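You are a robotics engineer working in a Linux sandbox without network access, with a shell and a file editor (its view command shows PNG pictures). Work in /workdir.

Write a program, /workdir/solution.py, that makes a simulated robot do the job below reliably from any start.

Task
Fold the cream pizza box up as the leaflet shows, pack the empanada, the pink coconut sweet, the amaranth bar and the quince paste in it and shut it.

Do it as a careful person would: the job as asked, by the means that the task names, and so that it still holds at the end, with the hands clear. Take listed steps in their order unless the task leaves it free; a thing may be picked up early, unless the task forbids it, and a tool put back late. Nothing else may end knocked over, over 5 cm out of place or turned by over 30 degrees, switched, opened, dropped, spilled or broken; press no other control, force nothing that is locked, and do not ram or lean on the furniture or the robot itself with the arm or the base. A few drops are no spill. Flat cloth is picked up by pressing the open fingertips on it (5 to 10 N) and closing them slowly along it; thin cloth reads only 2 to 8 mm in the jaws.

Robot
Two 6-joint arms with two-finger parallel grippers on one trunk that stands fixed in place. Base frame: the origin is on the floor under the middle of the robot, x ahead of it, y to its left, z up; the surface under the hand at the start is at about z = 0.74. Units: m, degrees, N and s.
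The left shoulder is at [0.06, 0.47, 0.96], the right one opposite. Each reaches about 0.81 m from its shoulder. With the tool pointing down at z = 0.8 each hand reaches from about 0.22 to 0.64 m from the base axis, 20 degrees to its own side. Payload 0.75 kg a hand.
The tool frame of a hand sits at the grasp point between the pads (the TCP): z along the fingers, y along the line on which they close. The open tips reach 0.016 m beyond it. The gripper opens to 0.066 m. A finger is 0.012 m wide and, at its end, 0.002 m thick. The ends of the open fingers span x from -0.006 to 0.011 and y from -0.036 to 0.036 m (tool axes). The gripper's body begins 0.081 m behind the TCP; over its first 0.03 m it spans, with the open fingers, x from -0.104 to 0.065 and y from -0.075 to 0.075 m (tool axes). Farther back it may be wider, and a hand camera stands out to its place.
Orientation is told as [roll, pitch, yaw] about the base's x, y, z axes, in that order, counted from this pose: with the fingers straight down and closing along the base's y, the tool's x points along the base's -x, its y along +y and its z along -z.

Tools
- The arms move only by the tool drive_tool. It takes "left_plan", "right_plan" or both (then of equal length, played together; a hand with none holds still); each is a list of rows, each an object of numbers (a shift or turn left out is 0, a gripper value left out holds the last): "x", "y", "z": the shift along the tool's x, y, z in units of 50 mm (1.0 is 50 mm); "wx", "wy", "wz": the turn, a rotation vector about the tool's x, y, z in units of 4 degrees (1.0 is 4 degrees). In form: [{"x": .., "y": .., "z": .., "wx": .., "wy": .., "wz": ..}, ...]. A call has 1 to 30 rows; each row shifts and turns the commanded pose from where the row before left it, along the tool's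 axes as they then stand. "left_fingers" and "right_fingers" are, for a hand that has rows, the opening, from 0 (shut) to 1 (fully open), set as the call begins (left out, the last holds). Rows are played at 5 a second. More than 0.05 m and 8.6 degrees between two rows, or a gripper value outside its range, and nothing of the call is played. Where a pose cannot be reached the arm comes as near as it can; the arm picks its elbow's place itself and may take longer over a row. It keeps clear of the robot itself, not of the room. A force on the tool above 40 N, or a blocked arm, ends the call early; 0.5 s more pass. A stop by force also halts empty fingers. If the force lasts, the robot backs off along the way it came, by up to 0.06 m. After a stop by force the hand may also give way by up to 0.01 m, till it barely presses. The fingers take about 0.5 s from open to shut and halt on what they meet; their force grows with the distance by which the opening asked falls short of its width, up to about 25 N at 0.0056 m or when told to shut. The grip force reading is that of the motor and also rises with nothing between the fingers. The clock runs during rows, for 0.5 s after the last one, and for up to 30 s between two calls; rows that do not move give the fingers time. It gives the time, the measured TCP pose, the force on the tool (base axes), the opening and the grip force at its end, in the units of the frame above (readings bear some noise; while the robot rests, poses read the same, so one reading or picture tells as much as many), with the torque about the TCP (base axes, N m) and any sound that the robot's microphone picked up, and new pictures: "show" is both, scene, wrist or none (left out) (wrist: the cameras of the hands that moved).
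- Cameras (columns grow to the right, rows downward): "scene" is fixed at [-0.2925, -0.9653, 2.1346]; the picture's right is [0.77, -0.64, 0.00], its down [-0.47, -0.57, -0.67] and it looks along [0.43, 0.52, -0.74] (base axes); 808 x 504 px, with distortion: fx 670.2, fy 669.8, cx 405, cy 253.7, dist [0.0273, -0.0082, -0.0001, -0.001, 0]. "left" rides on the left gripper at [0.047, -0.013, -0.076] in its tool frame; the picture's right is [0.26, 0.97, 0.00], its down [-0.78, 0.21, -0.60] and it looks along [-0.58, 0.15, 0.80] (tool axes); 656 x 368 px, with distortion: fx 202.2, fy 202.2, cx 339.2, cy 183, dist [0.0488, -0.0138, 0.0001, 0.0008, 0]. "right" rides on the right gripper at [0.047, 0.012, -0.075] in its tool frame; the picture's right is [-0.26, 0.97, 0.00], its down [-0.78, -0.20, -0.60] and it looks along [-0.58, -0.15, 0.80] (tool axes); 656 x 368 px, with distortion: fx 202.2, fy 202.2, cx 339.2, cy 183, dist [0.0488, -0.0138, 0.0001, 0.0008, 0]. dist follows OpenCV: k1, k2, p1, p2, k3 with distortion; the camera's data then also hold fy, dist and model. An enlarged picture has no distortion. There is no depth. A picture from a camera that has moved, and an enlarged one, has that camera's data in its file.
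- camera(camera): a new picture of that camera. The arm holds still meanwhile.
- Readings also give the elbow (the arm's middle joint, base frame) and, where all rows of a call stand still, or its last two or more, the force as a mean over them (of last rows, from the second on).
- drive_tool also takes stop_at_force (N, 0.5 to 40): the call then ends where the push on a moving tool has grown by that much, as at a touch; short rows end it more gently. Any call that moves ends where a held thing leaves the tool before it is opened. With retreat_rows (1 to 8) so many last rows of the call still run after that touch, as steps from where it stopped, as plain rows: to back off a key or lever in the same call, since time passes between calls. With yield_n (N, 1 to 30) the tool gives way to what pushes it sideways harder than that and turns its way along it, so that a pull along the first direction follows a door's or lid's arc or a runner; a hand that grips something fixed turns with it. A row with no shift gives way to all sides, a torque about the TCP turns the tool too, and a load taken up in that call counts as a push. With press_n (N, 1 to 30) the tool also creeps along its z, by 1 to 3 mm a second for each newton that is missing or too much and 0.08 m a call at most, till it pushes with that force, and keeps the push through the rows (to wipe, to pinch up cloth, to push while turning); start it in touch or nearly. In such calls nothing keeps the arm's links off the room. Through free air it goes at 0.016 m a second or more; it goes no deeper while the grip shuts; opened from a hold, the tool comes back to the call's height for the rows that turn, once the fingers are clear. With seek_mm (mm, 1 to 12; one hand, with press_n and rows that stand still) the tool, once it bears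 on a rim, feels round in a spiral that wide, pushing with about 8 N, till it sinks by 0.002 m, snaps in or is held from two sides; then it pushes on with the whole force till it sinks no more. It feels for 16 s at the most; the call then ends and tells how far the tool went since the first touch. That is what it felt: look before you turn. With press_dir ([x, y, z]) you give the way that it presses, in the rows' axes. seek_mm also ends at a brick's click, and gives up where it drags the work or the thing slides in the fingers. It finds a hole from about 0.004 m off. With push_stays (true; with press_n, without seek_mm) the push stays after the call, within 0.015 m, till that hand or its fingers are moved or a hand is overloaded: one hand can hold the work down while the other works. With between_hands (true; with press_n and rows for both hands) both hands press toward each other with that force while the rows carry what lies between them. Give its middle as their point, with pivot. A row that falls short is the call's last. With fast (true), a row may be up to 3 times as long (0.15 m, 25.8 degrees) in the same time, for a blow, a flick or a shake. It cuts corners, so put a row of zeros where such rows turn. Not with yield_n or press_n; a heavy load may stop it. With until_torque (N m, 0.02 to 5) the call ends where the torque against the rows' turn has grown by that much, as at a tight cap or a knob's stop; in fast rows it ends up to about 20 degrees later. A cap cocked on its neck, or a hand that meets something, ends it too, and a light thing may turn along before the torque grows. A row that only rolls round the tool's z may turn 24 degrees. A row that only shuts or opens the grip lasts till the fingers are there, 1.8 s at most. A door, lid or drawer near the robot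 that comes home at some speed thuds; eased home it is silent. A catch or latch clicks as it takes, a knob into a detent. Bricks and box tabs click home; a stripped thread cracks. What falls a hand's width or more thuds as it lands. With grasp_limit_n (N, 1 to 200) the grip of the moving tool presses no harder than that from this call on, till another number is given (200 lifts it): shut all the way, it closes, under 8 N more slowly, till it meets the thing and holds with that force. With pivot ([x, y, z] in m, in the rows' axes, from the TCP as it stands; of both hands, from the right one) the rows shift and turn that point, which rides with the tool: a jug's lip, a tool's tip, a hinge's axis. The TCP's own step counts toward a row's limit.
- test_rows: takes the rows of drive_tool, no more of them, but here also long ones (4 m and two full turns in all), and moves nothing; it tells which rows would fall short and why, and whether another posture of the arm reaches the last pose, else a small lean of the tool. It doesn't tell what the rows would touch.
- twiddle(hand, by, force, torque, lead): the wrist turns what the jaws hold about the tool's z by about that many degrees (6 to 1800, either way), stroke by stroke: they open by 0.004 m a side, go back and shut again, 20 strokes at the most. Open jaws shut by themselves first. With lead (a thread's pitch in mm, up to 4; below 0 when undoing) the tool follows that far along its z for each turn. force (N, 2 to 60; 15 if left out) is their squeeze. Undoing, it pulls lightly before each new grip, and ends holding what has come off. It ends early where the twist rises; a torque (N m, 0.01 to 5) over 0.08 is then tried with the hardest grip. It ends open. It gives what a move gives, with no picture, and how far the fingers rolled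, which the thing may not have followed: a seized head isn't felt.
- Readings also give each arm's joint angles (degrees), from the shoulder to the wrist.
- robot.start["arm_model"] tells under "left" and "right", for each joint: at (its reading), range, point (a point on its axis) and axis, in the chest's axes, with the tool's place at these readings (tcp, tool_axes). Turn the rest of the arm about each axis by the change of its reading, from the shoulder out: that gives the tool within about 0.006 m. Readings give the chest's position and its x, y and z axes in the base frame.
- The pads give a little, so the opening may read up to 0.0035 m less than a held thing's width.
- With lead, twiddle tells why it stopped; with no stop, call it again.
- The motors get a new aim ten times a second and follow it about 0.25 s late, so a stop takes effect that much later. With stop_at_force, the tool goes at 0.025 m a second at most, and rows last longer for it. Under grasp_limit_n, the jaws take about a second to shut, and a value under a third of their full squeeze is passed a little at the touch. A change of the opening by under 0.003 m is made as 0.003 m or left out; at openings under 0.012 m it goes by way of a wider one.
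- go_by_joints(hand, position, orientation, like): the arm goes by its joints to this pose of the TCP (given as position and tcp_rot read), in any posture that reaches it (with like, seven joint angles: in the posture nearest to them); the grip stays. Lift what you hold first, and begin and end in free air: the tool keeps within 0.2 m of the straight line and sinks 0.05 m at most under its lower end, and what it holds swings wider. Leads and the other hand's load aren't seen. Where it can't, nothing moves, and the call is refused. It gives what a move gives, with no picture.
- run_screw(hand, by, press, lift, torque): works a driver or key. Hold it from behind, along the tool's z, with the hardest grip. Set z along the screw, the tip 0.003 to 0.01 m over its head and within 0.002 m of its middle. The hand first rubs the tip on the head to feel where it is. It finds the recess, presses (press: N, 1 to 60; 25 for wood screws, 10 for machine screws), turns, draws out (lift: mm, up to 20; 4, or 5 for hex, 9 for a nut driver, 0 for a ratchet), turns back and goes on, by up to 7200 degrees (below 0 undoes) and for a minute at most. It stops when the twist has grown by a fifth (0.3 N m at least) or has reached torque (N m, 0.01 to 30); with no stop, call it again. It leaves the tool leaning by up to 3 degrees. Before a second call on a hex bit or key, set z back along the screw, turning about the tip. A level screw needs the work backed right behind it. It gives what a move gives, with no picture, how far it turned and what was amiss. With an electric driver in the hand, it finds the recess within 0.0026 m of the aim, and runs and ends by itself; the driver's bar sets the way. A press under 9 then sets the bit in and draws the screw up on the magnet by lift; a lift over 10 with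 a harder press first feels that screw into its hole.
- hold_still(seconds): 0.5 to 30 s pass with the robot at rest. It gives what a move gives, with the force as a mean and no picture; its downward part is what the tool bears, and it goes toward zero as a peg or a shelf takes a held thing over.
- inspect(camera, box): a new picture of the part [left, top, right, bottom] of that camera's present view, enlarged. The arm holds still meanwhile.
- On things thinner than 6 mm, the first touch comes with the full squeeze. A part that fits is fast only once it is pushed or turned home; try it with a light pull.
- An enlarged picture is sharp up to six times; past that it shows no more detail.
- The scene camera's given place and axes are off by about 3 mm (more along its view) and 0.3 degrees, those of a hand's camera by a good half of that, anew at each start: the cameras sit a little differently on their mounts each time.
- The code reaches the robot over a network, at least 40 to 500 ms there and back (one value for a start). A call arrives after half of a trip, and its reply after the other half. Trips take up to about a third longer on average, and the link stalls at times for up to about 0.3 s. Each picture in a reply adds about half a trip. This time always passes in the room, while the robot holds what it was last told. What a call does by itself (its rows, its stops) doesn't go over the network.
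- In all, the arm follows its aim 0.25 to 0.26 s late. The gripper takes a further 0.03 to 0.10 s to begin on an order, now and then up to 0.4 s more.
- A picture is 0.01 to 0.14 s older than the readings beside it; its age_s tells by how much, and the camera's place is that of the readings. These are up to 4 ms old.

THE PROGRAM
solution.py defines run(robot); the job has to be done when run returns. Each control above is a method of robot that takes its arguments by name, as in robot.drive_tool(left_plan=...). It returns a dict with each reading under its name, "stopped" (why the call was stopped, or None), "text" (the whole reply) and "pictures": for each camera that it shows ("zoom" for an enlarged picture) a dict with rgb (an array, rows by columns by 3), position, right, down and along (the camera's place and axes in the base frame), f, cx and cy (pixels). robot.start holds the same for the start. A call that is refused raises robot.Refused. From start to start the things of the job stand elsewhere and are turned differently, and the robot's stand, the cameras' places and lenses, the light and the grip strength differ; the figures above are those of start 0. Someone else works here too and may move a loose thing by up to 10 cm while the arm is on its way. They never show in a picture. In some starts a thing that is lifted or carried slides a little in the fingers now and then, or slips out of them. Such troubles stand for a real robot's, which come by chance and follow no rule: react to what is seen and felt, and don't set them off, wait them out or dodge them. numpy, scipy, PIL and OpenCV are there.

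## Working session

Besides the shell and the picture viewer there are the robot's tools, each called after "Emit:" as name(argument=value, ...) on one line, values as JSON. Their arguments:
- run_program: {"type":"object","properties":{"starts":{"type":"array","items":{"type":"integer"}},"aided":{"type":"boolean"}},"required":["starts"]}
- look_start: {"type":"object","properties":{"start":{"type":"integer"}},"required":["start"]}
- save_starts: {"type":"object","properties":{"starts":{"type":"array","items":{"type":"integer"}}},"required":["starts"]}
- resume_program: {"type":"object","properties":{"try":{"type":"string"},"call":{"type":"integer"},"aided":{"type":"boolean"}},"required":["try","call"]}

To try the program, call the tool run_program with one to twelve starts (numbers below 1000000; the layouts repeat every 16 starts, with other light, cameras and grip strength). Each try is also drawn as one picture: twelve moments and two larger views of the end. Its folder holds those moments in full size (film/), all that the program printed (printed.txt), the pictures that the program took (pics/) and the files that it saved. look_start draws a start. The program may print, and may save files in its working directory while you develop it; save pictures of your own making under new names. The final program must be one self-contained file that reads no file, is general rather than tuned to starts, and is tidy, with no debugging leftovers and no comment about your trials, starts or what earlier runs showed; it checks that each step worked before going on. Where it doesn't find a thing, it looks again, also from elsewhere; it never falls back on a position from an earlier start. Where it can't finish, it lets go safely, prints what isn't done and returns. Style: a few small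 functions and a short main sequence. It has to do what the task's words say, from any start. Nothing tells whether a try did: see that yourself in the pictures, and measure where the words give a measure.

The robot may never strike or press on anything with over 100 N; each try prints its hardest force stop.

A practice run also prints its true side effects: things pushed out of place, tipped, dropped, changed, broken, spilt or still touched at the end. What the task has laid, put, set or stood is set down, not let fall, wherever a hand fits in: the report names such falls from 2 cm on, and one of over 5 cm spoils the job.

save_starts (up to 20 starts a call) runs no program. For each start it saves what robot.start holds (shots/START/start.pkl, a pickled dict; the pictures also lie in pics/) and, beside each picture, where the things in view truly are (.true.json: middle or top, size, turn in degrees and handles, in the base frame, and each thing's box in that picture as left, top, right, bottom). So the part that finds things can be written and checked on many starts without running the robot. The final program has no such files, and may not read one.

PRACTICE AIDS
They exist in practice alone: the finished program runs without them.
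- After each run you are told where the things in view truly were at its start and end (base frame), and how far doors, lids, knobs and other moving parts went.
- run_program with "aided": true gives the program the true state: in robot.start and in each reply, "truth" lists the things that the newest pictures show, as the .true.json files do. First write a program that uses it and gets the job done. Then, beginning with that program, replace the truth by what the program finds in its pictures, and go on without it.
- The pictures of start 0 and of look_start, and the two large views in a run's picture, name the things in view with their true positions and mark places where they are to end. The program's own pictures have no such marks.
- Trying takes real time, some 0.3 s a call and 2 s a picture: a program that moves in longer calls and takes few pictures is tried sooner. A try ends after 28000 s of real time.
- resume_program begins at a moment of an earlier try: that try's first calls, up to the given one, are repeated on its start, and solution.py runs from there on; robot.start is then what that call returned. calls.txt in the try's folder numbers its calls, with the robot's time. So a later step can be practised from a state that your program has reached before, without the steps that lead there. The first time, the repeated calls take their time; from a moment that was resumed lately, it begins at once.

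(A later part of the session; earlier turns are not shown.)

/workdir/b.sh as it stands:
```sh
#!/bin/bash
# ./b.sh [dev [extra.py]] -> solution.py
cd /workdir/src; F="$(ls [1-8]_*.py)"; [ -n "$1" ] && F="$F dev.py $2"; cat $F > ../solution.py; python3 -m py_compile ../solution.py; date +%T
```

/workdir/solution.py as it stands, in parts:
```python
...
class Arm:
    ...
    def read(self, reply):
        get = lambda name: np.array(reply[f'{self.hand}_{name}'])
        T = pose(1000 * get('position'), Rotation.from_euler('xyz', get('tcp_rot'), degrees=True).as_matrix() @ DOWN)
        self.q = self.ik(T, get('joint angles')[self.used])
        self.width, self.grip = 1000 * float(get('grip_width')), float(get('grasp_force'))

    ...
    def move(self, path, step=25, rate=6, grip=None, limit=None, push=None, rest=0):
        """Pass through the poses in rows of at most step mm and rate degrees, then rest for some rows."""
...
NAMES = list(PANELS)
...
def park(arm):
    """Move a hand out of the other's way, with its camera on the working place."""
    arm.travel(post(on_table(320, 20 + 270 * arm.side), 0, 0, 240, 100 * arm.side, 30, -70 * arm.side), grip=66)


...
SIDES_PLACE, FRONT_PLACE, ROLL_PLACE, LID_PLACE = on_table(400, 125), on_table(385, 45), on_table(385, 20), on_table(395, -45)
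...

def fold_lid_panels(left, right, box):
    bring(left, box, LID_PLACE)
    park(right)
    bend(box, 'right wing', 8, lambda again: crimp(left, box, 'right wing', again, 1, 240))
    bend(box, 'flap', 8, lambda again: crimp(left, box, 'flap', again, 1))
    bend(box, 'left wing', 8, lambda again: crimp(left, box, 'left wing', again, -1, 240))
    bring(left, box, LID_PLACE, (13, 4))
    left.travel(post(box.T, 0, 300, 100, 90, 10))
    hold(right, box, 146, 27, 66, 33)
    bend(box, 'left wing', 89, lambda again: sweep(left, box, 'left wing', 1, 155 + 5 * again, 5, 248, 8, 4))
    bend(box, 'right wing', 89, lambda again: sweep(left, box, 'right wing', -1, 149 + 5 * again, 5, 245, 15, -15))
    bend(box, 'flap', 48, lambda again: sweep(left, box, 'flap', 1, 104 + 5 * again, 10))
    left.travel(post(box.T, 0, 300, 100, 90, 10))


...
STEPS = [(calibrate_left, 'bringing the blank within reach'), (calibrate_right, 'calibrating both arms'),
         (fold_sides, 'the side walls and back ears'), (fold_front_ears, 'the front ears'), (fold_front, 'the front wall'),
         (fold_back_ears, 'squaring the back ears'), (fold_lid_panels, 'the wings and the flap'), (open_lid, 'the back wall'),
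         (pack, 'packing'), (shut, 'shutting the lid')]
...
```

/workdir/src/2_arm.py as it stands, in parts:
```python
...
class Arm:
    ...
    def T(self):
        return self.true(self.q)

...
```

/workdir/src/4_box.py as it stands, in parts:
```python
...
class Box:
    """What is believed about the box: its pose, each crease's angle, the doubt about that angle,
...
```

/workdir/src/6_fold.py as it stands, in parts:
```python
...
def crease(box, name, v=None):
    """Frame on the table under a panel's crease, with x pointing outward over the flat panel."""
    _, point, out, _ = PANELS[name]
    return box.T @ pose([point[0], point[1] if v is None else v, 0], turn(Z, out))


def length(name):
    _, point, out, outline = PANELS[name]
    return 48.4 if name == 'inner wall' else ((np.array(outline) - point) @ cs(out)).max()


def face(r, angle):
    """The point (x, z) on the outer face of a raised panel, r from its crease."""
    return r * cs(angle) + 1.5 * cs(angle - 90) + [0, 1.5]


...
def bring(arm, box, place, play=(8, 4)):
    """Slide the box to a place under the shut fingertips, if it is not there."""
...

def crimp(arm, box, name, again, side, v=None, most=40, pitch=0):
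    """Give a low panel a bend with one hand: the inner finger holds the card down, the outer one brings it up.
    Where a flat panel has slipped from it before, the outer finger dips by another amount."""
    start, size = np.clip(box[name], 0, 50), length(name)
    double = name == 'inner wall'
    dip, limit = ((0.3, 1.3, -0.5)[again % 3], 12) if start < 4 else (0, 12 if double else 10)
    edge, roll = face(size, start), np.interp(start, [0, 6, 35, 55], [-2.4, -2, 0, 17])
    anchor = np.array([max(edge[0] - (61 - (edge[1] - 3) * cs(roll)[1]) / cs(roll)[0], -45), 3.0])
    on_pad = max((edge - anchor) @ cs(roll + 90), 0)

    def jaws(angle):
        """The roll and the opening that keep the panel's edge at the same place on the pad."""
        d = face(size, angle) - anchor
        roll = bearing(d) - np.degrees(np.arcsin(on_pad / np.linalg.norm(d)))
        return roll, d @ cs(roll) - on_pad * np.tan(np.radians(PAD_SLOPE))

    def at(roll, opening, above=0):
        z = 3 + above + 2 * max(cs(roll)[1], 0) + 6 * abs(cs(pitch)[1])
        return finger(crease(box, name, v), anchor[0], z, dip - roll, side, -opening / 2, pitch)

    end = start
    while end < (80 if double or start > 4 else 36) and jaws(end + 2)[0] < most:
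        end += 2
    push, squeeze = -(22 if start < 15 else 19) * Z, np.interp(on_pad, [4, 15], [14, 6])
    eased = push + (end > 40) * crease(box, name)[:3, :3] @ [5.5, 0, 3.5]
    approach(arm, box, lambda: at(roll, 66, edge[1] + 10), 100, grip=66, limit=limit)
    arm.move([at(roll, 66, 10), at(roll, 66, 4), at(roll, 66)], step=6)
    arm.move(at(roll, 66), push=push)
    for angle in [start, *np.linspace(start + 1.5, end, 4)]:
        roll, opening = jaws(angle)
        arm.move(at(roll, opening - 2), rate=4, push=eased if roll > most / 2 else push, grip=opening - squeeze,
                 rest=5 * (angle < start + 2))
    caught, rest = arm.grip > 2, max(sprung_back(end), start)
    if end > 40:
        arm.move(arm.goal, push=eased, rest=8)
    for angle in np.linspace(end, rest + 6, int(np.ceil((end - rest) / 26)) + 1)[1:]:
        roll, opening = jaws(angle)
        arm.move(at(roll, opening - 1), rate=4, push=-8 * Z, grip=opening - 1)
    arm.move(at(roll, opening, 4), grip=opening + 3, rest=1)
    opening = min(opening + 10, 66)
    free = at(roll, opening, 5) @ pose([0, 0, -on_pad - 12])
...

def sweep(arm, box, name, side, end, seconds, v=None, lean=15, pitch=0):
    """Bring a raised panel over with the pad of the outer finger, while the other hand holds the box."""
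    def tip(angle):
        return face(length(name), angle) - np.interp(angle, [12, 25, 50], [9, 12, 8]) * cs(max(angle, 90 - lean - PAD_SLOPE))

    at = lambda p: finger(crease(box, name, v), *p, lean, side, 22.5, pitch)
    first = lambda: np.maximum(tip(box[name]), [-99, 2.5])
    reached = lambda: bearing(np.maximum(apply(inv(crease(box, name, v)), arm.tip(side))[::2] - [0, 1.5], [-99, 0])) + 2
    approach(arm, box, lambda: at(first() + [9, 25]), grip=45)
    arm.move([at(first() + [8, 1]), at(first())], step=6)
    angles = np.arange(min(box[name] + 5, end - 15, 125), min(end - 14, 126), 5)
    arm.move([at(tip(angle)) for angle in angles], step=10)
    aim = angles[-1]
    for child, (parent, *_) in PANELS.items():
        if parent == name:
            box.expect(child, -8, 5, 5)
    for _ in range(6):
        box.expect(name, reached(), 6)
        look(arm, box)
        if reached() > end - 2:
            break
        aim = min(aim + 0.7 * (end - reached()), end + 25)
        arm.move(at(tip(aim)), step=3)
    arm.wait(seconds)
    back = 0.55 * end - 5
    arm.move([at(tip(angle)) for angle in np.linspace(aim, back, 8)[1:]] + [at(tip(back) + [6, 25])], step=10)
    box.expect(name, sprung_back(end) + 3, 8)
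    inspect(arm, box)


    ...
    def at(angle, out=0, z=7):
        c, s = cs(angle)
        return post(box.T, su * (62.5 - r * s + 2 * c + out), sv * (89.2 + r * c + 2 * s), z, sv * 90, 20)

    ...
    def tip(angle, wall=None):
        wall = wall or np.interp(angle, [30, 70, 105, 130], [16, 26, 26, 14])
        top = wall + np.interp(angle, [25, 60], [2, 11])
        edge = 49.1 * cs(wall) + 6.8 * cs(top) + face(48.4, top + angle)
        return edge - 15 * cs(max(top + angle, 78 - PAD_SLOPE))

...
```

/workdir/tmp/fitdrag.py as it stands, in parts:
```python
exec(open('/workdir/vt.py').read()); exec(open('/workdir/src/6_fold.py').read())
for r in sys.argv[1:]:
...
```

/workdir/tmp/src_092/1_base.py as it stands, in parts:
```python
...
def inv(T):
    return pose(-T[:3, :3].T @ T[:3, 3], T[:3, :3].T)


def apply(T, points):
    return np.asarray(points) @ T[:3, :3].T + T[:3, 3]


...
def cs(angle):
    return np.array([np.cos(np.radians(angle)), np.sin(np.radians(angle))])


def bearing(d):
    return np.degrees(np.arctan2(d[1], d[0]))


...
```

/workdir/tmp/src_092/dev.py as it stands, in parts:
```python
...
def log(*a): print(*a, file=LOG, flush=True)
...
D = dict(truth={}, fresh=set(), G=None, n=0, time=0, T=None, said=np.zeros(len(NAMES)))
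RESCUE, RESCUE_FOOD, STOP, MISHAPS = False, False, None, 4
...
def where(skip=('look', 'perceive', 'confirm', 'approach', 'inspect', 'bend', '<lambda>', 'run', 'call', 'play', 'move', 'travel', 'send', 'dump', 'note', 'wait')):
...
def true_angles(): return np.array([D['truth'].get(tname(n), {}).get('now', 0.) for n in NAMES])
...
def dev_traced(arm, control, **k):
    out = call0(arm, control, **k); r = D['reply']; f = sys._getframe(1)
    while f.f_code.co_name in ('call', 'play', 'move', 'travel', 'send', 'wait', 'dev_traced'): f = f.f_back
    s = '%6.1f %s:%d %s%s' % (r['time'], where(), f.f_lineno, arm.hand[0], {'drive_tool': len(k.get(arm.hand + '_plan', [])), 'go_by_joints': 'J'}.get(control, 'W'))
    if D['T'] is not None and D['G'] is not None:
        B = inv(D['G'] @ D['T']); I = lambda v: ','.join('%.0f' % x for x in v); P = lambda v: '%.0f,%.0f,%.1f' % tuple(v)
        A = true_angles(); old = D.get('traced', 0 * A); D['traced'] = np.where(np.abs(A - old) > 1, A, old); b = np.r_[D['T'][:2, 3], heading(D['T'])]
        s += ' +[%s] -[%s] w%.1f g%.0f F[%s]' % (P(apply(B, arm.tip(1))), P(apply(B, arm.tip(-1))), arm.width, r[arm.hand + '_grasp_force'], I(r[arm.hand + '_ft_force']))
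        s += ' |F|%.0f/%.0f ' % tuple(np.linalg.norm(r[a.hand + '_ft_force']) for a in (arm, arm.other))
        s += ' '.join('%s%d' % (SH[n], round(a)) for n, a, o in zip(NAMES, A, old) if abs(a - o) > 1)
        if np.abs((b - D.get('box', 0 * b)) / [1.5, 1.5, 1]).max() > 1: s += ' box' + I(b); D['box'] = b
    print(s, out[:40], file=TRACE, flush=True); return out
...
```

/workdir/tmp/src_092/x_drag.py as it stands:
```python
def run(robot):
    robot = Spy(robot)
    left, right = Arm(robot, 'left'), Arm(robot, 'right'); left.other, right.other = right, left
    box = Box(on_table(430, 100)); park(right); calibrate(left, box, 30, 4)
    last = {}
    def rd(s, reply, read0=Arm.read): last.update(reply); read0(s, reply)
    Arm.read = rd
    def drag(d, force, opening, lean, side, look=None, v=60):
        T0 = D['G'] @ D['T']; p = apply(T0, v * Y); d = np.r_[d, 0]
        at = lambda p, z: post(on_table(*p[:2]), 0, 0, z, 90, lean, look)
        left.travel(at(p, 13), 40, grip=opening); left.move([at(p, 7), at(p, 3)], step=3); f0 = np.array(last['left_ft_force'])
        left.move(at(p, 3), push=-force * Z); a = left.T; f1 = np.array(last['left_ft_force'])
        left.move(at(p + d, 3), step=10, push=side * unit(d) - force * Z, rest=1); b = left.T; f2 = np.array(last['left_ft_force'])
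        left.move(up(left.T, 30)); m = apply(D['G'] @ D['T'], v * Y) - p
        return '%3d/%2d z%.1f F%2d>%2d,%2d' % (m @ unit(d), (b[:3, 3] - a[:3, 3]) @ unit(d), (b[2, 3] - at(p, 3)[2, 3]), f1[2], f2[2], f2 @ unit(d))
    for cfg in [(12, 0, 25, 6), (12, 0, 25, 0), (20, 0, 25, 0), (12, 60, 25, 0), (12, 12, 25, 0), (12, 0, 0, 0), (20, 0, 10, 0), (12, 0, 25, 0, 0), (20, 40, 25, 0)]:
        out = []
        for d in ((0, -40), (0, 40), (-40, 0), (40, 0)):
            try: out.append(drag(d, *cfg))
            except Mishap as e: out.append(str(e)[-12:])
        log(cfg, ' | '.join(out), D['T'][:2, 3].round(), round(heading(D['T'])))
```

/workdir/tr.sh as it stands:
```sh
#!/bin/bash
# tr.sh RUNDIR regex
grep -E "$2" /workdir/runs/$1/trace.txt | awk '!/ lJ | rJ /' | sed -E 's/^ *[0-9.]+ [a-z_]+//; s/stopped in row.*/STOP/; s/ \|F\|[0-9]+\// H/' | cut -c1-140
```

```bash
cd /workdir
cat > src/x_var.py <<'EOF'

import inspect as _i
_src = open('/workdir/src/6_fold.py').read()
_src = _src[_src.index('def crimp('):_src.index('def sweep(')]
_old = _src[_src.index("    for angle in [start, *np.linspace"):_src.index("    caught, rest")]
_new = '''    if V['calls'] == 3 or end > 40:
''' + ''.join('    ' + l + '\n' for l in _old.splitlines()) + '''    else:
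        for angle in [start] + [start + 1.5] * V['pre']:
            roll, opening = jaws(angle)
            arm.move(at(roll, opening - 2), push=push, grip=opening - squeeze, rest=V['rest'])
        path = [at(r, o - 2) for r, o in map(jaws, np.linspace(start + 1.5, end, V['rows'] + 1)[1:])]
        roll, opening = jaws(end)
        arm.move(path, rate=8, push=push, grip=opening - squeeze, rest=3)
'''
_src = _src.replace(_old, _new).replace("((0.3, 1.3, -0.5)[again % 3], 12)", "(V['dip'], V['limit'])")
V = {}
exec(compile(_src, where.__code__.co_filename, 'exec'))
def fold_lid_panels(left, right, box):
    lines = open('/workdir/tmp/queue.txt').read().splitlines(); open('/workdir/tmp/queue.txt', 'w').write('\n'.join(lines[1:]))
    variants = eval(lines[0])
    bring(left, box, LID_PLACE)
    park(right)
    for name, side, v in (('right wing', 1, 240), ('flap', 1, None), ('left wing', -1, 240)):
        box.working = [name]
        for k, change in enumerate(variants):
            V.update(dict(calls=1, pre=1, rest=5, rows=3, dip=0.3, limit=12), **change)
            crimp(left, box, name, k, side, v); log('VARIANT', name, k, change, true_angles()[NAMES.index(name)])
            if true_angles()[NAMES.index(name)] > 4: break
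STEPS[6] = (fold_lid_panels, ''); STOP, MISHAPS = 'fold_lid_panels', 0
EOF
cat > tmp/queue.txt <<'EOF'
[{}, {'limit': 17}, {'limit': 8}]
[{'limit': 17}, {'limit': 22}, {'limit': 17, 'calls': 3}]
[{}, {'limit': 17}, {'limit': 8}]
[{'limit': 17}, {'limit': 22}, {'limit': 17, 'calls': 3}]
EOF
./b.sh dev x_var.py; for s in 258 260 265 256; do D=runs/100_start$s; for m in fold_back_ears fold_lid_panels; do t=$(grep "^MARK $m " $D/log.txt | cut -d' ' -f3); echo $s $m $(awk -v t=$t '$4=="hold_still" && ($2-t)^2<0.02 {print $1}' $D/calls.txt); done; done
```

```text
15:55:15
258 fold_back_ears 498
258 fold_lid_panels 1467
260 fold_back_ears 512
260 fold_lid_panels 747
265 fold_back_ears 514
265 fold_lid_panels 692
256 fold_back_ears 515
256 fold_lid_panels 660
```

Emit:
resume_program(try="100_start258", call=498, aided=true)

```text
start 258: the program ran to its end; ended at 999 s after 118 calls; force stops 0; side effects: none; picture: runs/101_start258/film.png
truly, at the start (base frame, m): cream pizza box middle [0.419, 0.199, 0.741], turned -2.0 degrees; empanada middle [0.506, -0.229, 0.759], turned 39.0 degrees; cream pizza box inside top [0.419, 0.2, 0.743], turned -2.0 degrees; pink coconut sweet middle [0.566, -0.292, 0.759], turned -51.0 degrees; amaranth bar middle [0.486, -0.357, 0.758], turned 35.0 degrees; quince paste middle [0.428, -0.296, 0.758], turned 43.0 degrees; cream pizza box left front ear middle [0.309, 0.09, 0.741], turned to -0.0 degrees (shut 90.0, open 0.0); cream pizza box wall top middle [0.414, 0.06, 0.741], turned to -0.0 degrees (shut 90.0, open 0.0); cream pizza box inner wall middle [0.413, 0.032, 0.741], turned to 0.0 degrees (shut 90.0, open 0.0); cream pizza box front wall middle [0.415, 0.088, 0.741], turned to -0.0 degrees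 (shut 90.0, open 0.0); cream pizza box left side middle [0.313, 0.203, 0.741], turned to 0.0 degrees (shut 90.0, open 0.0); sweets board middle [0.497, -0.294, 0.744], turned -51.0 degrees; cream pizza box right front ear middle [0.521, 0.083, 0.741], turned to -0.0 degrees (shut 90.0, open 0.0); cream pizza box right side middle [0.525, 0.195, 0.741], turned to 0.0 degrees (shut 90.0, open 0.0); cream pizza box left back ear middle [0.317, 0.313, 0.741], turned to 0.0 degrees (shut 90.0, open 0.0); cream pizza box back wall middle [0.423, 0.31, 0.741], turned to -0.0 degrees (shut 90.0, open 0.0)
truly, at the end (base frame, m): cream pizza box middle [0.415, -0.033, 0.742], turned 2.0 degrees; empanada middle [0.506, -0.229, 0.759], turned 39.0 degrees; cream pizza box inside top [0.415, -0.031, 0.743], turned 2.0 degrees; pink coconut sweet middle [0.566, -0.292, 0.759], turned -51.0 degrees; amaranth bar middle [0.486, -0.357, 0.758], turned 35.0 degrees; quince paste middle [0.428, -0.296, 0.758], turned 43.0 degrees; cream pizza box lid middle [0.406, 0.184, 0.741], turned to 0.0 degrees (shut 90.0, open 0.0); cream pizza box lid flap middle [0.402, 0.285, 0.745], turned to 11.3 degrees (shut 90.0, open 0.0); cream pizza box left lid wing middle [0.31, 0.183, 0.745], turned to 9.7 degrees (shut 90.0, open 0.0); cream pizza box right lid wing middle [0.502, 0.192, 0.742], turned to 2.4 degrees (shut 90.0, open 0.0); cream pizza box back wall middle [0.411, 0.078, 0.741], turned to -0.0 degrees (shut 90.0, open 0.0); cream pizza box left back ear middle [0.358, 0.048, 0.766], turned to 89.9 degrees (shut 90.0, open 0.0); cream pizza box right back ear middle [0.466, 0.053, 0.766], turned to 89.0 degrees (shut 90.0, open 0.0); cream pizza box left side middle [0.334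, -0.036, 0.766], turned to 89.5 degrees (shut 90.0, open 0.0); cream pizza box wall top middle [0.419, -0.116, 0.791], turned to 89.2 degrees (shut 90.0, open 0.0); cream pizza box right side middle [0.497, -0.029, 0.766], turned to 89.6 degrees (shut 90.0, open 0.0)
truly, parts that move: cream pizza box left front ear turns from 90 (shut) to 0 (open) degrees: -0 at the start, -19 to 134.4 on the way, 89.6 at the end; cream pizza box wall top turns from 90 (shut) to 0 (open) degrees: -0 at the start, -0.1 to 90.6 on the way, 89.2 at the end; cream pizza box inner wall turns from 90 (shut) to 0 (open) degrees: 0 at the start, -0.2 to 148.7 on the way, 90 at the end; cream pizza box front wall turns from 90 (shut) to 0 (open) degrees: -0 at the start, -0.1 to 90.6 on the way, 89.4 at the end; cream pizza box left side turns from 90 (shut) to 0 (open) degrees: 0 at the start, 0 to 139 on the way, 89.5 at the end; cream pizza box right front ear turns from 90 (shut) to 0 (open) degrees: -0 at the start, -29 to 138.2 on the way, 89.6 at the end; cream pizza box right side turns from 90 (shut) to 0 (open) degrees: 0 at the start, 0 to 144.7 on the way, 89.6 at the end; cream pizza box left back ear turns from 90 (shut) to 0 (open) degrees: 0 at the start, -9.3 to 153.8 on the way, 89.9 at the end
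```

Emit:
resume_program(try="100_start258", call=498, aided=true)

```text
start 258: the program ran to its end; ended at 1023 s after 138 calls; force stops 0; side effects: none; picture: runs/102_start258/film.png
truly, at the start (base frame, m): cream pizza box middle [0.419, 0.199, 0.741], turned -2.0 degrees; empanada middle [0.506, -0.229, 0.759], turned 39.0 degrees; cream pizza box inside top [0.419, 0.2, 0.743], turned -2.0 degrees; pink coconut sweet middle [0.566, -0.292, 0.759], turned -51.0 degrees; amaranth bar middle [0.486, -0.357, 0.758], turned 35.0 degrees; quince paste middle [0.428, -0.296, 0.758], turned 43.0 degrees; cream pizza box left front ear middle [0.309, 0.09, 0.741], turned to -0.0 degrees (shut 90.0, open 0.0); cream pizza box wall top middle [0.414, 0.06, 0.741], turned to -0.0 degrees (shut 90.0, open 0.0); cream pizza box inner wall middle [0.413, 0.032, 0.741], turned to 0.0 degrees (shut 90.0, open 0.0); cream pizza box front wall middle [0.415, 0.088, 0.741], turned to -0.0 degrees (shut 90.0, open 0.0); cream pizza box left side middle [0.313, 0.203, 0.741], turned to 0.0 degrees (shut 90.0, open 0.0); sweets board middle [0.497, -0.294, 0.744], turned -51.0 degrees; cream pizza box right front ear middle [0.521, 0.083, 0.741], turned to -0.0 degrees (shut 90.0, open 0.0); cream pizza box right side middle [0.525, 0.195, 0.741], turned to 0.0 degrees (shut 90.0, open 0.0); cream pizza box left back ear middle [0.317, 0.313, 0.741], turned to 0.0 degrees (shut 90.0, open 0.0); cream pizza box back wall middle [0.423, 0.31, 0.741], turned to -0.0 degrees (shut 90.0, open 0.0)
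truly, at the end (base frame, m): cream pizza box middle [0.405, -0.041, 0.742], turned 5.0 degrees; empanada middle [0.506, -0.229, 0.759], turned 39.0 degrees; cream pizza box inside top [0.405, -0.039, 0.743], turned 5.0 degrees; pink coconut sweet middle [0.566, -0.292, 0.759], turned -51.0 degrees; amaranth bar middle [0.486, -0.357, 0.758], turned 35.0 degrees; quince paste middle [0.428, -0.296, 0.758], turned 43.0 degrees; cream pizza box lid middle [0.385, 0.176, 0.741], turned to 0.0 degrees (shut 90.0, open 0.0); cream pizza box lid flap middle [0.376, 0.277, 0.744], turned to 6.9 degrees (shut 90.0, open 0.0); cream pizza box left lid wing middle [0.289, 0.17, 0.742], turned to 0.5 degrees (shut 90.0, open 0.0); cream pizza box right lid wing middle [0.481, 0.188, 0.743], turned to 4.0 degrees (shut 90.0, open 0.0); cream pizza box back wall middle [0.395, 0.07, 0.742], turned to -0.0 degrees (shut 90.0, open 0.0); cream pizza box left back ear middle [0.344, 0.037, 0.766], turned to 89.8 degrees (shut 90.0, open 0.0); cream pizza box right back ear middle [0.451, 0.048, 0.766], turned to 89.0 degrees (shut 90.0, open 0.0); cream pizza box wall top middle [0.413, -0.124, 0.791], turned to 89.1 degrees (shut 90.0, open 0.0); cream pizza box left side middle [0.324, -0.048, 0.766], turned to 89.5 degrees (shut 90.0, open 0.0); cream pizza box right side middle [0.487, -0.033, 0.766], turned to 89.6 degrees (shut 90.0, open 0.0)
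truly, parts that move: cream pizza box left front ear turns from 90 (shut) to 0 (open) degrees: -0 at the start, -0 to 89.6 on the way, 89.6 at the end; cream pizza box wall top turns from 90 (shut) to 0 (open) degrees: -0 at the start, -0 to 89.2 on the way, 89.1 at the end; cream pizza box inner wall turns from 90 (shut) to 0 (open) degrees: 0 at the start, 0 to 90 on the way, 90 at the end; cream pizza box front wall turns from 90 (shut) to 0 (open) degrees: -0 at the start, -0 to 89.4 on the way, 89.4 at the end; cream pizza box left side turns from 90 (shut) to 0 (open) degrees: 0 at the start, 0 to 89.5 on the way, 89.5 at the end; cream pizza box right front ear turns from 90 (shut) to 0 (open) degrees: -0 at the start, -0 to -0 on the way, -0 at the end; cream pizza box right side turns from 90 (shut) to 0 (open) degrees: 0 at the start, 0 to 89.6 on the way, 89.6 at the end; cream pizza box left back ear turns from 90 (shut) to 0 (open) degrees: 0 at the start, 0 to 90.2 on the way, 89.8 at the end
```

```bash
cd /workdir; for d in runs/10[1-9]*; do echo == $d; grep -E 'VARIANT|MISHAP|STOP' $d/log.txt | cut -c1-150; grep -A12 Traceback $d/printed.txt | tail -4; done
```

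```text
== runs/101_start258
VARIANT right wing 0 {} 0.2
VARIANT right wing 1 {'limit': 17} 1.4
VARIANT right wing 2 {'limit': 8} 2.4
VARIANT flap 0 {} 11.3
VARIANT left wing 0 {} 0.2
VARIANT left wing 1 {'limit': 17} 9.7
== runs/102_start258
VARIANT right wing 0 {'limit': 17} 0.1
VARIANT right wing 1 {'limit': 22} 0.5
VARIANT right wing 2 {'limit': 17, 'calls': 3} 4.0
VARIANT flap 0 {'limit': 17} 6.9
VARIANT left wing 0 {'limit': 17} 0.3
VARIANT left wing 1 {'limit': 22} 0.2
VARIANT left wing 2 {'limit': 17, 'calls': 3} 0.5
```

```bash
cd /workdir; ./tr.sh 100_start258 'crimp:(SR|SL|WR|LF):(917|920)' | cut -c1-100; echo; ./tr.sh 100_start258 'crimp:WL:(917|920)' | cut -c1-100 | tail -19; ./tr.sh 102_start258 'crimp' | awk '{split($3,a,","); if (a[3]+0<9) print}' | cut -c1-100 | sed -n 1,24p
```

```text
:SR:917 l1 +[135,54,-0.2] -[70,54,2.7] w65.5 g0 F[14,-7,24] H8  
:SR:920 l6 +[131,54,-0.1] -[69,54,2.8] w61.5 g10 F[15,-7,15] H7  
:SR:920 l6 +[131,55,1.3] -[70,55,3.0] w60.5 g10 F[11,-4,16] H8 SR1 box411,140,1 
:SR:920 l3 +[130,55,10.1] -[70,55,3.2] w60.0 g9 F[19,-9,16] H7 SR12 box410,140,2 
:SR:920 l3 +[127,54,19.2] -[70,54,3.1] w59.0 g9 F[16,-12,17] H6 SR23 
:SR:920 l3 +[117,55,25.1] -[70,55,3.3] w51.2 g0 F[5,-8,14] H5 SR10 
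:SL:917 l1 +[-70,30,3.0] -[-135,30,-0.1] w65.5 g0 F[5,-5,22] H3  
:SL:920 l6 +[-73,31,2.5] -[-129,30,-0.2] w55.5 g10 F[-10,6,22] H4  box409,139,2 
:SL:920 l6 +[-73,31,2.3] -[-129,30,0.9] w55.5 g10 F[-8,4,22] H4 SL2 
:SL:920 l3 +[-74,30,3.0] -[-128,30,10.3] w55.3 g10 F[-11,8,19] H5 SL12 
:SL:920 l3 +[-74,30,3.3] -[-126,30,18.8] w54.5 g9 F[-13,11,21] H3 SL22 
:SL:920 l3 +[-74,30,3.2] -[-122,30,26.6] w53.0 g8 F[-16,10,22] H4 SL33 
:WR:917 l1 +[122,239,-0.2] -[56,239,2.8] w65.8 g0 F[7,-2,21] H4  
:WR:920 l6 +[118,239,0.2] -[59,239,3.0] w59.2 g10 F[16,-8,16] H3  box409,-32,1 
:WR:920 l6 +[118,239,1.1] -[61,240,3.0] w57.3 g10 F[16,-8,16] H2 WR1 
:WR:920 l2 +[118,239,8.0] -[61,240,2.9] w56.8 g10 F[13,-6,16] H3 WR11 
:WR:920 l2 +[105,239,12.5] -[61,239,2.9] w45.2 g0 F[5,-5,19] H4 WR0 
:WR:920 l2 +[103,240,17.8] -[61,240,3.0] w44.5 g0 F[10,-9,17] H2  
:WR:917 l1 +[123,241,-0.2] -[58,240,3.5] w65.0 g0 F[10,-5,23] H2  
:WR:920 l6 +[119,241,-0.0] -[69,242,2.9] w50.0 g4 F[14,-5,12] H2  box406,-34,3 
:WR:920 l6 +[119,240,0.3] -[70,241,2.9] w48.5 g4 F[19,-9,16] H2  
:WR:920 l2 +[119,241,6.2] -[71,242,2.8] w48.0 g3 F[18,-8,16] H2 WR9 
:WR:920 l2 +[117,241,12.1] -[70,242,2.8] w47.5 g8 F[18,-8,15] H2 WR17 box405,-34,4 
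:WR:920 l2 +[110,241,16.9] -[70,242,2.9] w42.8 g0 F[14,-9,15] H3 WR5 
:WR:917 l1 +[123,239,0.3] -[58,239,2.7] w65.5 g0 F[14,-7,22] H1  
:WR:920 l6 +[117,240,0.6] -[57,239,2.8] w60.7 g9 F[17,-9,17] H1  
:WR:920 l6 +[117,240,1.6] -[56,239,2.8] w60.5 g9 F[18,-9,16] H1 WR7 
:WR:920 l4 +[116,239,14.3] -[58,239,3.0] w59.0 g9 F[16,-10,15] H1 WR26 box401,-36,5 
:WR:920 l4 +[100,241,20.7] -[62,241,3.2] w42.3 g0 F[2,-6,10] H2 WR15 box403,-34,5 
:WR:920 l4 +[93,241,27.5] -[62,241,3.7] w38.7 g0 F[0,-1,10] H1  
:LF:917 l1 +[-1,344,-0.1] -[-1,279,3.1] w65.5 g0 F[8,-5,26] H0  
:LF:920 l6 +[-1,339,-0.1] -[-1,282,2.6] w57.3 g7 F[-3,9,24] H1  box400,-33,5 
:LF:920 l6 +[-2,337,1.0] -[-1,282,2.6] w55.5 g10 F[-7,11,23] H1 LF2 
:LF:920 l2 +[-2,337,8.4] -[-1,282,2.7] w55.0 g10 F[-5,11,22] H1 LF12 
:LF:920 l2 +[-2,335,15.6] -[-1,282,3.2] w54.2 g9 F[-8,14,22] H1 LF22 
:LF:920 l2 +[-1,332,22.1] -[-1,282,3.2] w53.0 g10 F[-9,15,20] H1 LF33 

:WL:920 l2 +[-62,240,3.3] -[-102,241,18.5] w43.0 g0 F[-8,7,18] H3  
:WL:917 l1 +[-58,240,4.3] -[-124,239,-0.0] w65.8 g0 F[3,-2,22] H1  
:WL:920 l6 +[-69,239,3.0] -[-123,240,-0.1] w54.2 g7 F[-18,9,30] H2  
:WL:920 l6 +[-70,239,2.7] -[-117,239,0.6] w46.2 g0 F[-13,7,22] H2  
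:WL:920 l2 +[-70,239,2.7] -[-116,239,6.6] w46.0 g0 F[-14,7,23] H1  
:WL:920 l2 +[-71,239,2.9] -[-115,239,12.9] w45.5 g0 F[-15,6,20] H2  
:WL:920 l2 +[-71,239,3.2] -[-113,239,19.0] w45.0 g0 F[-15,6,20] H1  
:WL:917 l1 +[-56,240,2.4] -[-122,240,0.0] w66.0 g0 F[3,-4,22] H2  
:WL:920 l6 +[-56,241,2.4] -[-116,241,-0.3] w60.2 g10 F[-8,7,19] H1  
:WL:920 l6 +[-56,241,2.6] -[-116,241,1.3] w60.0 g10 F[-6,8,20] H2 WL2 
:WL:920 l2 +[-56,240,2.8] -[-116,240,9.4] w59.5 g10 F[-9,7,20] H1 WL14 
:WL:920 l2 +[-56,240,3.0] -[-107,240,15.3] w52.0 g0 F[-4,5,18] H1 WL5 
:WL:920 l2 +[-57,240,3.4] -[-99,240,20.0] w45.5 g0 F[-7,6,16] H2  
:WL:917 l1 +[-59,240,2.7] -[-125,240,-0.2] w66.0 g0 F[2,-3,28] H1  
:WL:920 l6 +[-60,240,2.4] -[-118,240,0.2] w58.0 g9 F[-10,10,23] H1  
:WL:920 l6 +[-60,240,2.5] -[-117,240,1.4] w57.8 g9 F[-10,9,24] H1 WL7 
:WL:920 l4 +[-60,240,2.9] -[-115,240,14.4] w56.5 g9 F[-13,9,23] H0 WL26 
:WL:920 l4 +[-63,239,3.6] -[-101,239,21.5] w42.0 g0 F[-2,7,14] H1 WL12 box414,-32,7 
:WL:920 l4 +[-63,239,4.2] -[-93,239,28.0] w38.0 g0 F[-8,8,16] H0  
:WR:27 l3 +[123,238,0.4] -[57,238,3.2] w66.0 g0 F[4,-2,4] H4  
:WR:28 l1 +[122,239,-0.0] -[57,238,2.9] w65.5 g0 F[13,-7,24] H4  
:WR:37 l6 +[118,239,0.2] -[64,239,2.8] w54.2 g16 F[15,-7,17] H4  box408,-29,2 
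:WR:37 l6 +[118,238,1.1] -[64,238,2.9] w54.2 g16 F[18,-10,16] H4 WR1 
:WR:27 l3 +[124,239,1.0] -[58,239,3.8] w65.8 g0 F[4,-3,4] H3  
:WR:28 l1 +[124,239,-0.1] -[58,239,2.7] w65.5 g0 F[15,-8,21] H2  
:WR:37 l6 +[119,239,0.6] -[69,239,2.9] w50.0 g11 F[14,-6,16] H2  box403,-29,3 
:WR:37 l6 +[119,239,1.1] -[69,239,2.9] w50.0 g10 F[15,-8,17] H3  
:WR:27 l3 +[123,240,0.0] -[57,240,3.0] w66.0 g0 F[1,-1,6] H2  
:WR:28 l1 +[124,240,-0.3] -[58,240,2.7] w66.0 g0 F[7,-4,21] H1  
:WR:32 l6 +[119,240,0.0] -[63,240,2.7] w56.0 g15 F[16,-7,15] H2  box397,-30,5 
:WR:32 l6 +[119,240,0.7] -[63,240,2.8] w55.8 g16 F[17,-7,15] H2  
:WR:32 l2 +[118,240,7.6] -[63,240,2.8] w55.3 g15 F[17,-9,15] H2 WR11 
:LF:27 l3 +[0,344,0.4] -[1,278,3.5] w66.0 g0 F[3,-2,5] H2  
:LF:28 l1 +[0,344,-0.1] -[1,278,3.2] w65.5 g0 F[6,-4,20] H1  
:LF:37 l6 +[-0,337,-0.2] -[-0,283,2.4] w54.5 g15 F[-8,12,22] H1  
:LF:37 l6 +[-0,337,0.9] -[-0,283,2.5] w54.5 g15 F[-8,11,20] H1 LF2 
:WL:27 l3 +[-58,240,3.4] -[-124,239,-0.1] w66.0 g0 F[2,-3,9] H0  
:WL:28 l1 +[-59,240,3.0] -[-124,239,-0.2] w65.5 g0 F[4,-3,18] H0  
:WL:37 l6 +[-63,240,2.4] -[-117,240,-0.2] w54.2 g16 F[-11,8,21] H1  
:WL:37 l6 +[-63,240,2.5] -[-117,240,0.9] w54.2 g16 F[-9,8,20] H0 WL2 
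:WL:40 l6 +[-63,240,3.3] -[-104,240,18.9] w43.5 g0 F[-8,5,14] H1 WL0 box394,-39,6 
:WL:46 l3 +[-63,240,2.8] -[-119,240,14.8] w57.5 g0 F[4,-8,7] H1  box397,-39,6 
:WL:47 l2 +[-61,241,5.5] -[-122,241,18.1] w62.5 g0 F[5,-6,-8] H2  
```

```bash
cd /workdir; cat > src/x_var.py <<'EOF'

_src = open('/workdir/src/6_fold.py').read()
_src = _src[_src.index('def crimp('):_src.index('def sweep(')]
_old = _src[_src.index("    for angle in [start, *np.linspace"):_src.index("    caught, rest")]
_new = '''    out = []
    for angle in [start, *np.arange(start + 1.5, 36, V['step'])]:
        roll, opening = jaws(angle)
        arm.move(at(roll, opening - 2), rate=4, push=push + crease(box, name)[:3, 0] * V['lat'], rest=5 * (angle < start + 2),
                 **(dict(grip=opening - squeeze) if angle == start or V['regrip'] else {}))
        out.append(probe(arm, name, side, v, angle))
        if arm.grip < 1.5 and angle > 3: break
    log('PROBE', name, V); log('\\n'.join(out)); end = max(angle, 20)
'''
def probe(arm, name, side, v, angle):
    b = Box(D['G'] @ D['T']); th = true_angles()[NAMES.index(name)]; B = inv(crease(b, name, v))
    o, i = apply(B, arm.tip(side))[::2], apply(B, arm.tip(-side))[::2]; d = o - face(length(name), th)
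    R = B[:3, :3] @ arm.T[:3, :3]; F = B[:3, :3] @ np.array(D['reply'][arm.hand + '_ft_force'])
    return '  %4.1f th%5.1f up%5.2f pen%5.2f in%6.1f,%4.1f w%.1f g%4.1f roll%5.1f pitch%4.1f yaw%4.1f F%s' % (angle, th, d @ cs(th + 90), -d @ cs(th), *i, arm.width, arm.grip, bearing(o - i), np.degrees(R[1, 2]), np.degrees(R[1, 1]), F.round().astype(int))
_src = _src.replace(_old, _new).replace("((0.3, 1.3, -0.5)[again % 3], 12)", "(V['dip'], V['limit'])").replace("61 - (edge[1]", "V['span'] - (edge[1]")
V = {}
exec(compile(_src, where.__code__.co_filename, 'exec'))
def fold_lid_panels(left, right, box):
    lines = open('/workdir/tmp/queue.txt').read().splitlines(); open('/workdir/tmp/queue.txt', 'w').write('\n'.join(lines[1:]))
    variants = eval(lines[0])
    bring(left, box, LID_PLACE)
    park(right)
    for name, side, v in (('right wing', 1, 240), ('left wing', -1, 240), ('flap', 1, None)):
        box.working = [name]
        for k, change in enumerate(variants):
            V.update(dict(step=3, dip=0.3, limit=12, lat=0, regrip=1, span=61), **change)
            crimp(left, box, name, k, side, v); log('VARIANT', name, k, change, true_angles()[NAMES.index(name)])
            if true_angles()[NAMES.index(name)] > 2.5: break
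STEPS[6] = (fold_lid_panels, ''); STOP, MISHAPS = 'fold_lid_panels', 0
EOF
cat > tmp/queue.txt <<'EOF'
[{}, {'limit': 20, 'regrip': 0}, {'limit': 6}]
EOF
./b.sh dev x_var.py
```

```text
16:26:20
```

Emit:
resume_program(try="100_start258", call=498, aided=true)

```text
start 258: the program ran to its end; ended at 1009 s after 133 calls; force stops 0; side effects: none; picture: runs/103_start258/film.png
truly, at the start (base frame, m): cream pizza box middle [0.419, 0.199, 0.741], turned -2.0 degrees; empanada middle [0.506, -0.229, 0.759], turned 39.0 degrees; cream pizza box inside top [0.419, 0.2, 0.743], turned -2.0 degrees; pink coconut sweet middle [0.566, -0.292, 0.759], turned -51.0 degrees; amaranth bar middle [0.486, -0.357, 0.758], turned 35.0 degrees; quince paste middle [0.428, -0.296, 0.758], turned 43.0 degrees; cream pizza box left front ear middle [0.309, 0.09, 0.741], turned to -0.0 degrees (shut 90.0, open 0.0); cream pizza box wall top middle [0.414, 0.06, 0.741], turned to -0.0 degrees (shut 90.0, open 0.0); cream pizza box inner wall middle [0.413, 0.032, 0.741], turned to 0.0 degrees (shut 90.0, open 0.0); cream pizza box front wall middle [0.415, 0.088, 0.741], turned to -0.0 degrees (shut 90.0, open 0.0); cream pizza box left side middle [0.313, 0.203, 0.741], turned to 0.0 degrees (shut 90.0, open 0.0); sweets board middle [0.497, -0.294, 0.744], turned -51.0 degrees; cream pizza box right front ear middle [0.521, 0.083, 0.741], turned to -0.0 degrees (shut 90.0, open 0.0); cream pizza box right side middle [0.525, 0.195, 0.741], turned to 0.0 degrees (shut 90.0, open 0.0); cream pizza box left back ear middle [0.317, 0.313, 0.741], turned to 0.0 degrees (shut 90.0, open 0.0); cream pizza box back wall middle [0.423, 0.31, 0.741], turned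 to -0.0 degrees (shut 90.0, open 0.0)
truly, at the end (base frame, m): cream pizza box middle [0.411, -0.032, 0.742], turned 2.0 degrees; empanada middle [0.506, -0.229, 0.759], turned 39.0 degrees; cream pizza box inside top [0.411, -0.03, 0.743], turned 2.0 degrees; pink coconut sweet middle [0.566, -0.292, 0.759], turned -51.0 degrees; amaranth bar middle [0.486, -0.357, 0.758], turned 35.0 degrees; quince paste middle [0.428, -0.296, 0.758], turned 43.0 degrees; cream pizza box lid middle [0.403, 0.185, 0.741], turned to 0.0 degrees (shut 90.0, open 0.0); cream pizza box lid flap middle [0.399, 0.286, 0.745], turned to 10.2 degrees (shut 90.0, open 0.0); cream pizza box right lid wing middle [0.498, 0.192, 0.743], turned to 5.4 degrees (shut 90.0, open 0.0); cream pizza box left lid wing middle [0.307, 0.185, 0.742], turned to 0.1 degrees (shut 90.0, open 0.0); cream pizza box back wall middle [0.407, 0.079, 0.742], turned to -0.0 degrees (shut 90.0, open 0.0); cream pizza box right back ear middle [0.462, 0.054, 0.766], turned to 89.1 degrees (shut 90.0, open 0.0); cream pizza box left back ear middle [0.354, 0.049, 0.766], turned to 89.9 degrees (shut 90.0, open 0.0); cream pizza box right side middle [0.492, -0.029, 0.766], turned to 89.6 degrees (shut 90.0, open 0.0); cream pizza box left side middle [0.329, -0.035, 0.766], turned to 89.5 degrees (shut 90.0, open 0.0); cream pizza box wall top middle [0.414, -0.115, 0.791], turned to 89.1 degrees (shut 90.0, open 0.0)
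truly, parts that move: cream pizza box left front ear turns from 90 (shut) to 0 (open) degrees: -0 at the start, -0 to 89.6 on the way, 89.6 at the end; cream pizza box wall top turns from 90 (shut) to 0 (open) degrees: -0 at the start, -0 to 89.2 on the way, 89.1 at the end; cream pizza box inner wall turns from 90 (shut) to 0 (open) degrees: 0 at the start, 0 to 90 on the way, 90 at the end; cream pizza box front wall turns from 90 (shut) to 0 (open) degrees: -0 at the start, -0 to 89.4 on the way, 89.4 at the end; cream pizza box left side turns from 90 (shut) to 0 (open) degrees: 0 at the start, 0 to 89.5 on the way, 89.5 at the end; cream pizza box right front ear turns from 90 (shut) to 0 (open) degrees: -0 at the start, -0 to -0 on the way, -0 at the end; cream pizza box right side turns from 90 (shut) to 0 (open) degrees: 0 at the start, 0 to 89.6 on the way, 89.6 at the end; cream pizza box left back ear turns from 90 (shut) to 0 (open) degrees: 0 at the start, 0 to 90.2 on the way, 89.9 at the end
```

```bash
cd /workdir; for d in runs/103*; do grep -E 'VARIANT|MISHAP|STOP|PROBE| th' $d/log.txt | cut -c1-120; grep -A12 Traceback $d/printed.txt | tail -4; done
```

```text
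PROBE right wing {'step': 3, 'dip': 0.3, 'limit': 12, 'lat': 0, 'regrip': 1, 'span': 61}
   0.1 th  0.0 up 0.01 pen-0.30 in -17.4, 2.7 w58.5 g 9.8 roll -2.7 pitch-0.4 yaw-0.2 F[13 -7 14]
   1.6 th  1.2 up-0.01 pen-0.41 in -15.1, 2.8 w56.3 g 9.5 roll -2.0 pitch-0.3 yaw-0.5 F[15 -8 16]
   4.6 th  3.4 up-0.17 pen-0.50 in -14.8, 2.7 w56.0 g 9.3 roll -0.5 pitch-0.2 yaw-0.6 F[ 19 -11  15]
   7.6 th  6.0 up-0.05 pen 0.52 in -15.9, 2.7 w56.0 g10.1 roll  1.4 pitch-0.2 yaw-0.4 F[16 -8 15]
  10.6 th  8.6 up-0.16 pen-0.58 in -14.6, 2.9 w55.8 g 9.7 roll  3.2 pitch-0.3 yaw-0.6 F[18 -9 17]
  13.6 th 11.4 up-0.13 pen-0.16 in -15.2, 2.9 w55.8 g10.4 roll  5.3 pitch-0.3 yaw-0.5 F[17 -9 16]
  16.6 th 14.1 up-0.11 pen 0.14 in -15.3, 2.9 w55.5 g 9.9 roll  7.2 pitch-0.4 yaw-0.5 F[ 17 -10  16]
  19.6 th 16.7 up 0.15 pen-0.10 in -15.1, 3.2 w55.3 g 9.3 roll  9.1 pitch-0.1 yaw-0.5 F[ 16 -10  16]
  22.6 th 19.1 up 0.06 pen-0.06 in -15.0, 3.1 w55.0 g 9.6 roll 10.9 pitch-0.2 yaw-0.5 F[15 -9 16]
  25.6 th 22.2 up-0.20 pen 0.05 in -15.1, 2.8 w54.8 g10.0 roll 13.2 pitch-0.2 yaw-0.5 F[12 -5 15]
  28.6 th  5.4 up11.63 pen 8.89 in -14.3, 2.9 w46.5 g 0.1 roll 14.6 pitch-0.1 yaw-0.6 F[ 9 -7 19]
VARIANT right wing 0 {} 5.4
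PROBE left wing {'step': 3, 'dip': 0.3, 'limit': 12, 'lat': 0, 'regrip': 1, 'span': 61}
   0.1 th  0.1 up-0.22 pen 0.94 in -17.2, 2.6 w57.0 g 9.3 roll -2.7 pitch-0.1 yaw-0.1 F[11 -8 20]
   1.6 th  1.9 up-0.20 pen 0.80 in -17.1, 2.5 w57.0 g 9.5 roll -1.4 pitch-0.1 yaw-0.1 F[ 9 -6 18]
   4.6 th  4.3 up-0.36 pen 1.07 in -17.3, 2.4 w57.0 g 9.7 roll  0.3 pitch-0.2 yaw-0.1 F[ 9 -7 18]
   7.6 th  7.6 up-0.13 pen 1.06 in -17.4, 2.5 w57.0 g 9.9 roll  2.6 pitch-0.2 yaw-0.0 F[10 -7 18]
  10.6 th 10.3 up-0.05 pen 1.02 in -17.3, 2.6 w56.8 g10.2 roll  4.6 pitch-0.2 yaw-0.1 F[10 -7 18]
  13.6 th 13.1 up 0.30 pen 1.17 in -17.4, 2.8 w56.5 g 9.8 roll  6.6 pitch-0.2 yaw-0.0 F[ 9 -7 19]
  16.6 th  0.0 up10.43 pen 6.23 in -18.0, 3.0 w53.0 g 0.1 roll  8.1 pitch-0.1 yaw 0.3 F[ 8 -7 18]
VARIANT left wing 0 {} 0.1
PROBE left wing {'step': 3, 'dip': 0.3, 'limit': 20, 'lat': 0, 'regrip': 0, 'span': 61}
   0.3 th  0.1 up-0.24 pen 0.74 in -16.0, 2.4 w56.0 g19.5 roll -2.6 pitch-0.2 yaw 0.2 F[ 6 -3 20]
   1.8 th  2.3 up-0.32 pen 1.11 in -11.4, 2.2 w51.0 g13.3 roll -1.1 pitch-0.5 yaw-0.1 F[10 -6 24]
   4.8 th  4.2 up-0.11 pen 0.78 in -11.1, 2.4 w51.0 g13.1 roll  0.5 pitch-0.5 yaw-0.0 F[11 -7 19]
   7.8 th  6.9 up 0.13 pen 1.02 in -11.4, 2.7 w51.0 g12.5 roll  2.5 pitch-0.3 yaw-0.1 F[12 -9 20]
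  10.8 th  9.7 up 0.04 pen 0.91 in -11.4, 2.5 w51.0 g12.5 roll  4.8 pitch-0.3 yaw-0.1 F[11 -8 19]
  13.8 th 11.9 up 0.26 pen 0.94 in -11.3, 2.8 w50.8 g11.5 roll  6.5 pitch-0.3 yaw-0.1 F[12 -8 18]
  16.8 th 14.3 up 0.11 pen 1.10 in -11.2, 2.6 w50.5 g10.8 roll  8.4 pitch-0.3 yaw-0.0 F[12 -9 18]
  19.8 th  0.0 up11.11 pen 6.05 in -10.8, 2.8 w46.2 g 0.0 roll 10.4 pitch-0.1 yaw 0.1 F[11 -8 17]
VARIANT left wing 1 {'limit': 20, 'regrip': 0} 0.1
PROBE left wing {'step': 3, 'dip': 0.3, 'limit': 6, 'lat': 0, 'regrip': 1, 'span': 61}
   0.0 th  0.1 up-0.23 pen 0.93 in -14.7, 2.5 w54.5 g 7.0 roll -2.8 pitch-0.2 yaw-0.3 F[ 8 -6 20]
   1.5 th  1.3 up-0.19 pen 0.72 in -14.5, 2.5 w54.5 g 6.9 roll -1.9 pitch-0.2 yaw-0.3 F[ 8 -7 17]
   4.5 th  4.1 up-0.12 pen 0.78 in -14.6, 2.6 w54.5 g 7.0 roll  0.2 pitch-0.2 yaw-0.2 F[ 9 -7 16]
   7.5 th  6.6 up 0.05 pen 0.81 in -14.4, 2.8 w54.2 g 6.9 roll  2.0 pitch-0.3 yaw-0.3 F[ 8 -7 17]
  10.5 th  9.3 up 0.05 pen 0.81 in -14.3, 2.7 w54.0 g 5.8 roll  4.0 pitch-0.0 yaw-0.2 F[10 -6 18]
  13.5 th 10.8 up 0.99 pen 0.84 in -14.4, 2.7 w54.0 g 5.7 roll  6.2 pitch-0.1 yaw-0.2 F[ 9 -8 17]
  16.5 th  0.0 up 9.07 pen 8.76 in -14.6, 2.6 w47.0 g 0.1 roll  7.9 pitch 0.1 yaw 0.1 F[ 6 -5 14]
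VARIANT left wing 2 {'limit': 6} 0.1
PROBE flap {'step': 3, 'dip': 0.3, 'limit': 12, 'lat': 0, 'regrip': 1, 'span': 61}
   0.0 th  0.1 up-0.03 pen 1.30 in -16.8, 2.8 w55.8 g 9.7 roll -2.8 pitch 0.0 yaw 0.3 F[ 8  6 20]
   1.5 th  1.3 up-0.08 pen 1.43 in -16.7, 2.6 w55.5 g 9.5 roll -1.9 pitch 0.3 yaw 0.3 F[ 8  6 19]
   4.5 th  3.9 up 0.08 pen 1.24 in -16.5, 2.7 w55.5 g 9.3 roll  0.1 pitch 0.2 yaw 0.3 F[ 8  8 18]
   7.5 th  6.8 up 0.02 pen 1.17 in -16.5, 2.6 w55.5 g 9.8 roll  2.1 pitch 0.3 yaw 0.3 F[10  9 19]
  10.5 th  9.4 up 0.31 pen 1.35 in -16.6, 2.8 w55.3 g 9.6 roll  4.0 pitch 0.4 yaw 0.3 F[ 9  6 18]
  13.5 th 12.3 up 0.43 pen 1.29 in -16.4, 2.9 w55.0 g10.2 roll  6.1 pitch 0.3 yaw 0.3 F[ 8  6 19]
  16.5 th 15.0 up 0.57 pen 1.43 in -16.8, 2.9 w55.0 g 9.9 roll  8.1 pitch 0.6 yaw 0.3 F[10  8 18]
  19.5 th 17.5 up 0.76 pen 1.29 in -16.6, 3.0 w54.8 g 9.8 roll 10.0 pitch 0.2 yaw 0.3 F[11  8 19]
  22.5 th 20.1 up 0.91 pen 1.37 in -16.7, 3.0 w54.5 g10.3 roll 11.9 pitch 0.5 yaw 0.3 F[11  7 20]
  25.5 th 22.7 up 1.24 pen 1.46 in -16.8, 3.2 w54.2 g 9.8 roll 13.8 pitch 0.3 yaw 0.3 F[11  8 18]
  28.5 th 25.5 up 1.22 pen 1.33 in -16.7, 3.1 w54.0 g 9.8 roll 16.0 pitch 0.4 yaw 0.3 F[12 10 19]
  31.5 th 28.1 up 1.31 pen 1.47 in -16.7, 3.1 w53.5 g 9.1 roll 17.9 pitch 0.7 yaw 0.2 F[13  9 19]
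  34.5 th 30.9 up 1.48 pen 1.54 in -16.8, 3.2 w53.2 g 9.9 roll 19.9 pitch 0.5 yaw 0.3 F[10  7 18]
VARIANT flap 0 {} 10.2
```

```bash
cd /workdir; python3 - <<'EOF'
s=open('src/x_var.py').read()
s=s.replace("""push=push + crease(box, name)[:3, 0] * V['lat'], rest=5 * (angle < start + 2),
                 **(dict(grip=opening - squeeze) if angle == start or V['regrip'] else {}))""","""push=-V['push'] * Z - (angle > start) * crease(box, name)[:3, 0] * V['lat'], rest=5 * (angle < start + 2),
                 grip=opening - 22, limit=V['limit'] if angle < start + 2 else V['hard'])""")
s=s.replace("dict(step=3, dip=0.3, limit=12, lat=0, regrip=1, span=61)","dict(step=4, dip=0.3, limit=10, hard=16, push=24, lat=0, span=61)")
s=s.replace(", ('flap', 1, None)):","):").replace("(('right wing', 1, 240), ('left wing', -1, 240))","(('left wing', -1, 240), ('right wing', 1, 240))")
s=s.replace(" roll%5.1f pitch%4.1f yaw%4.1f F%s'"," F%s'").replace("bearing(o - i), np.degrees(R[1, 2]), np.degrees(R[1, 1]), ","")
open('src/x_var.py','w').write(s)
EOF
cat > tmp/queue.txt <<'EOF'
[{}, {'hard': 18, 'lat': 6}, {'hard': 20, 'push': 28}, {'dip': -0.5}]
EOF
./b.sh dev x_var.py
```

```text
16:32:08
```

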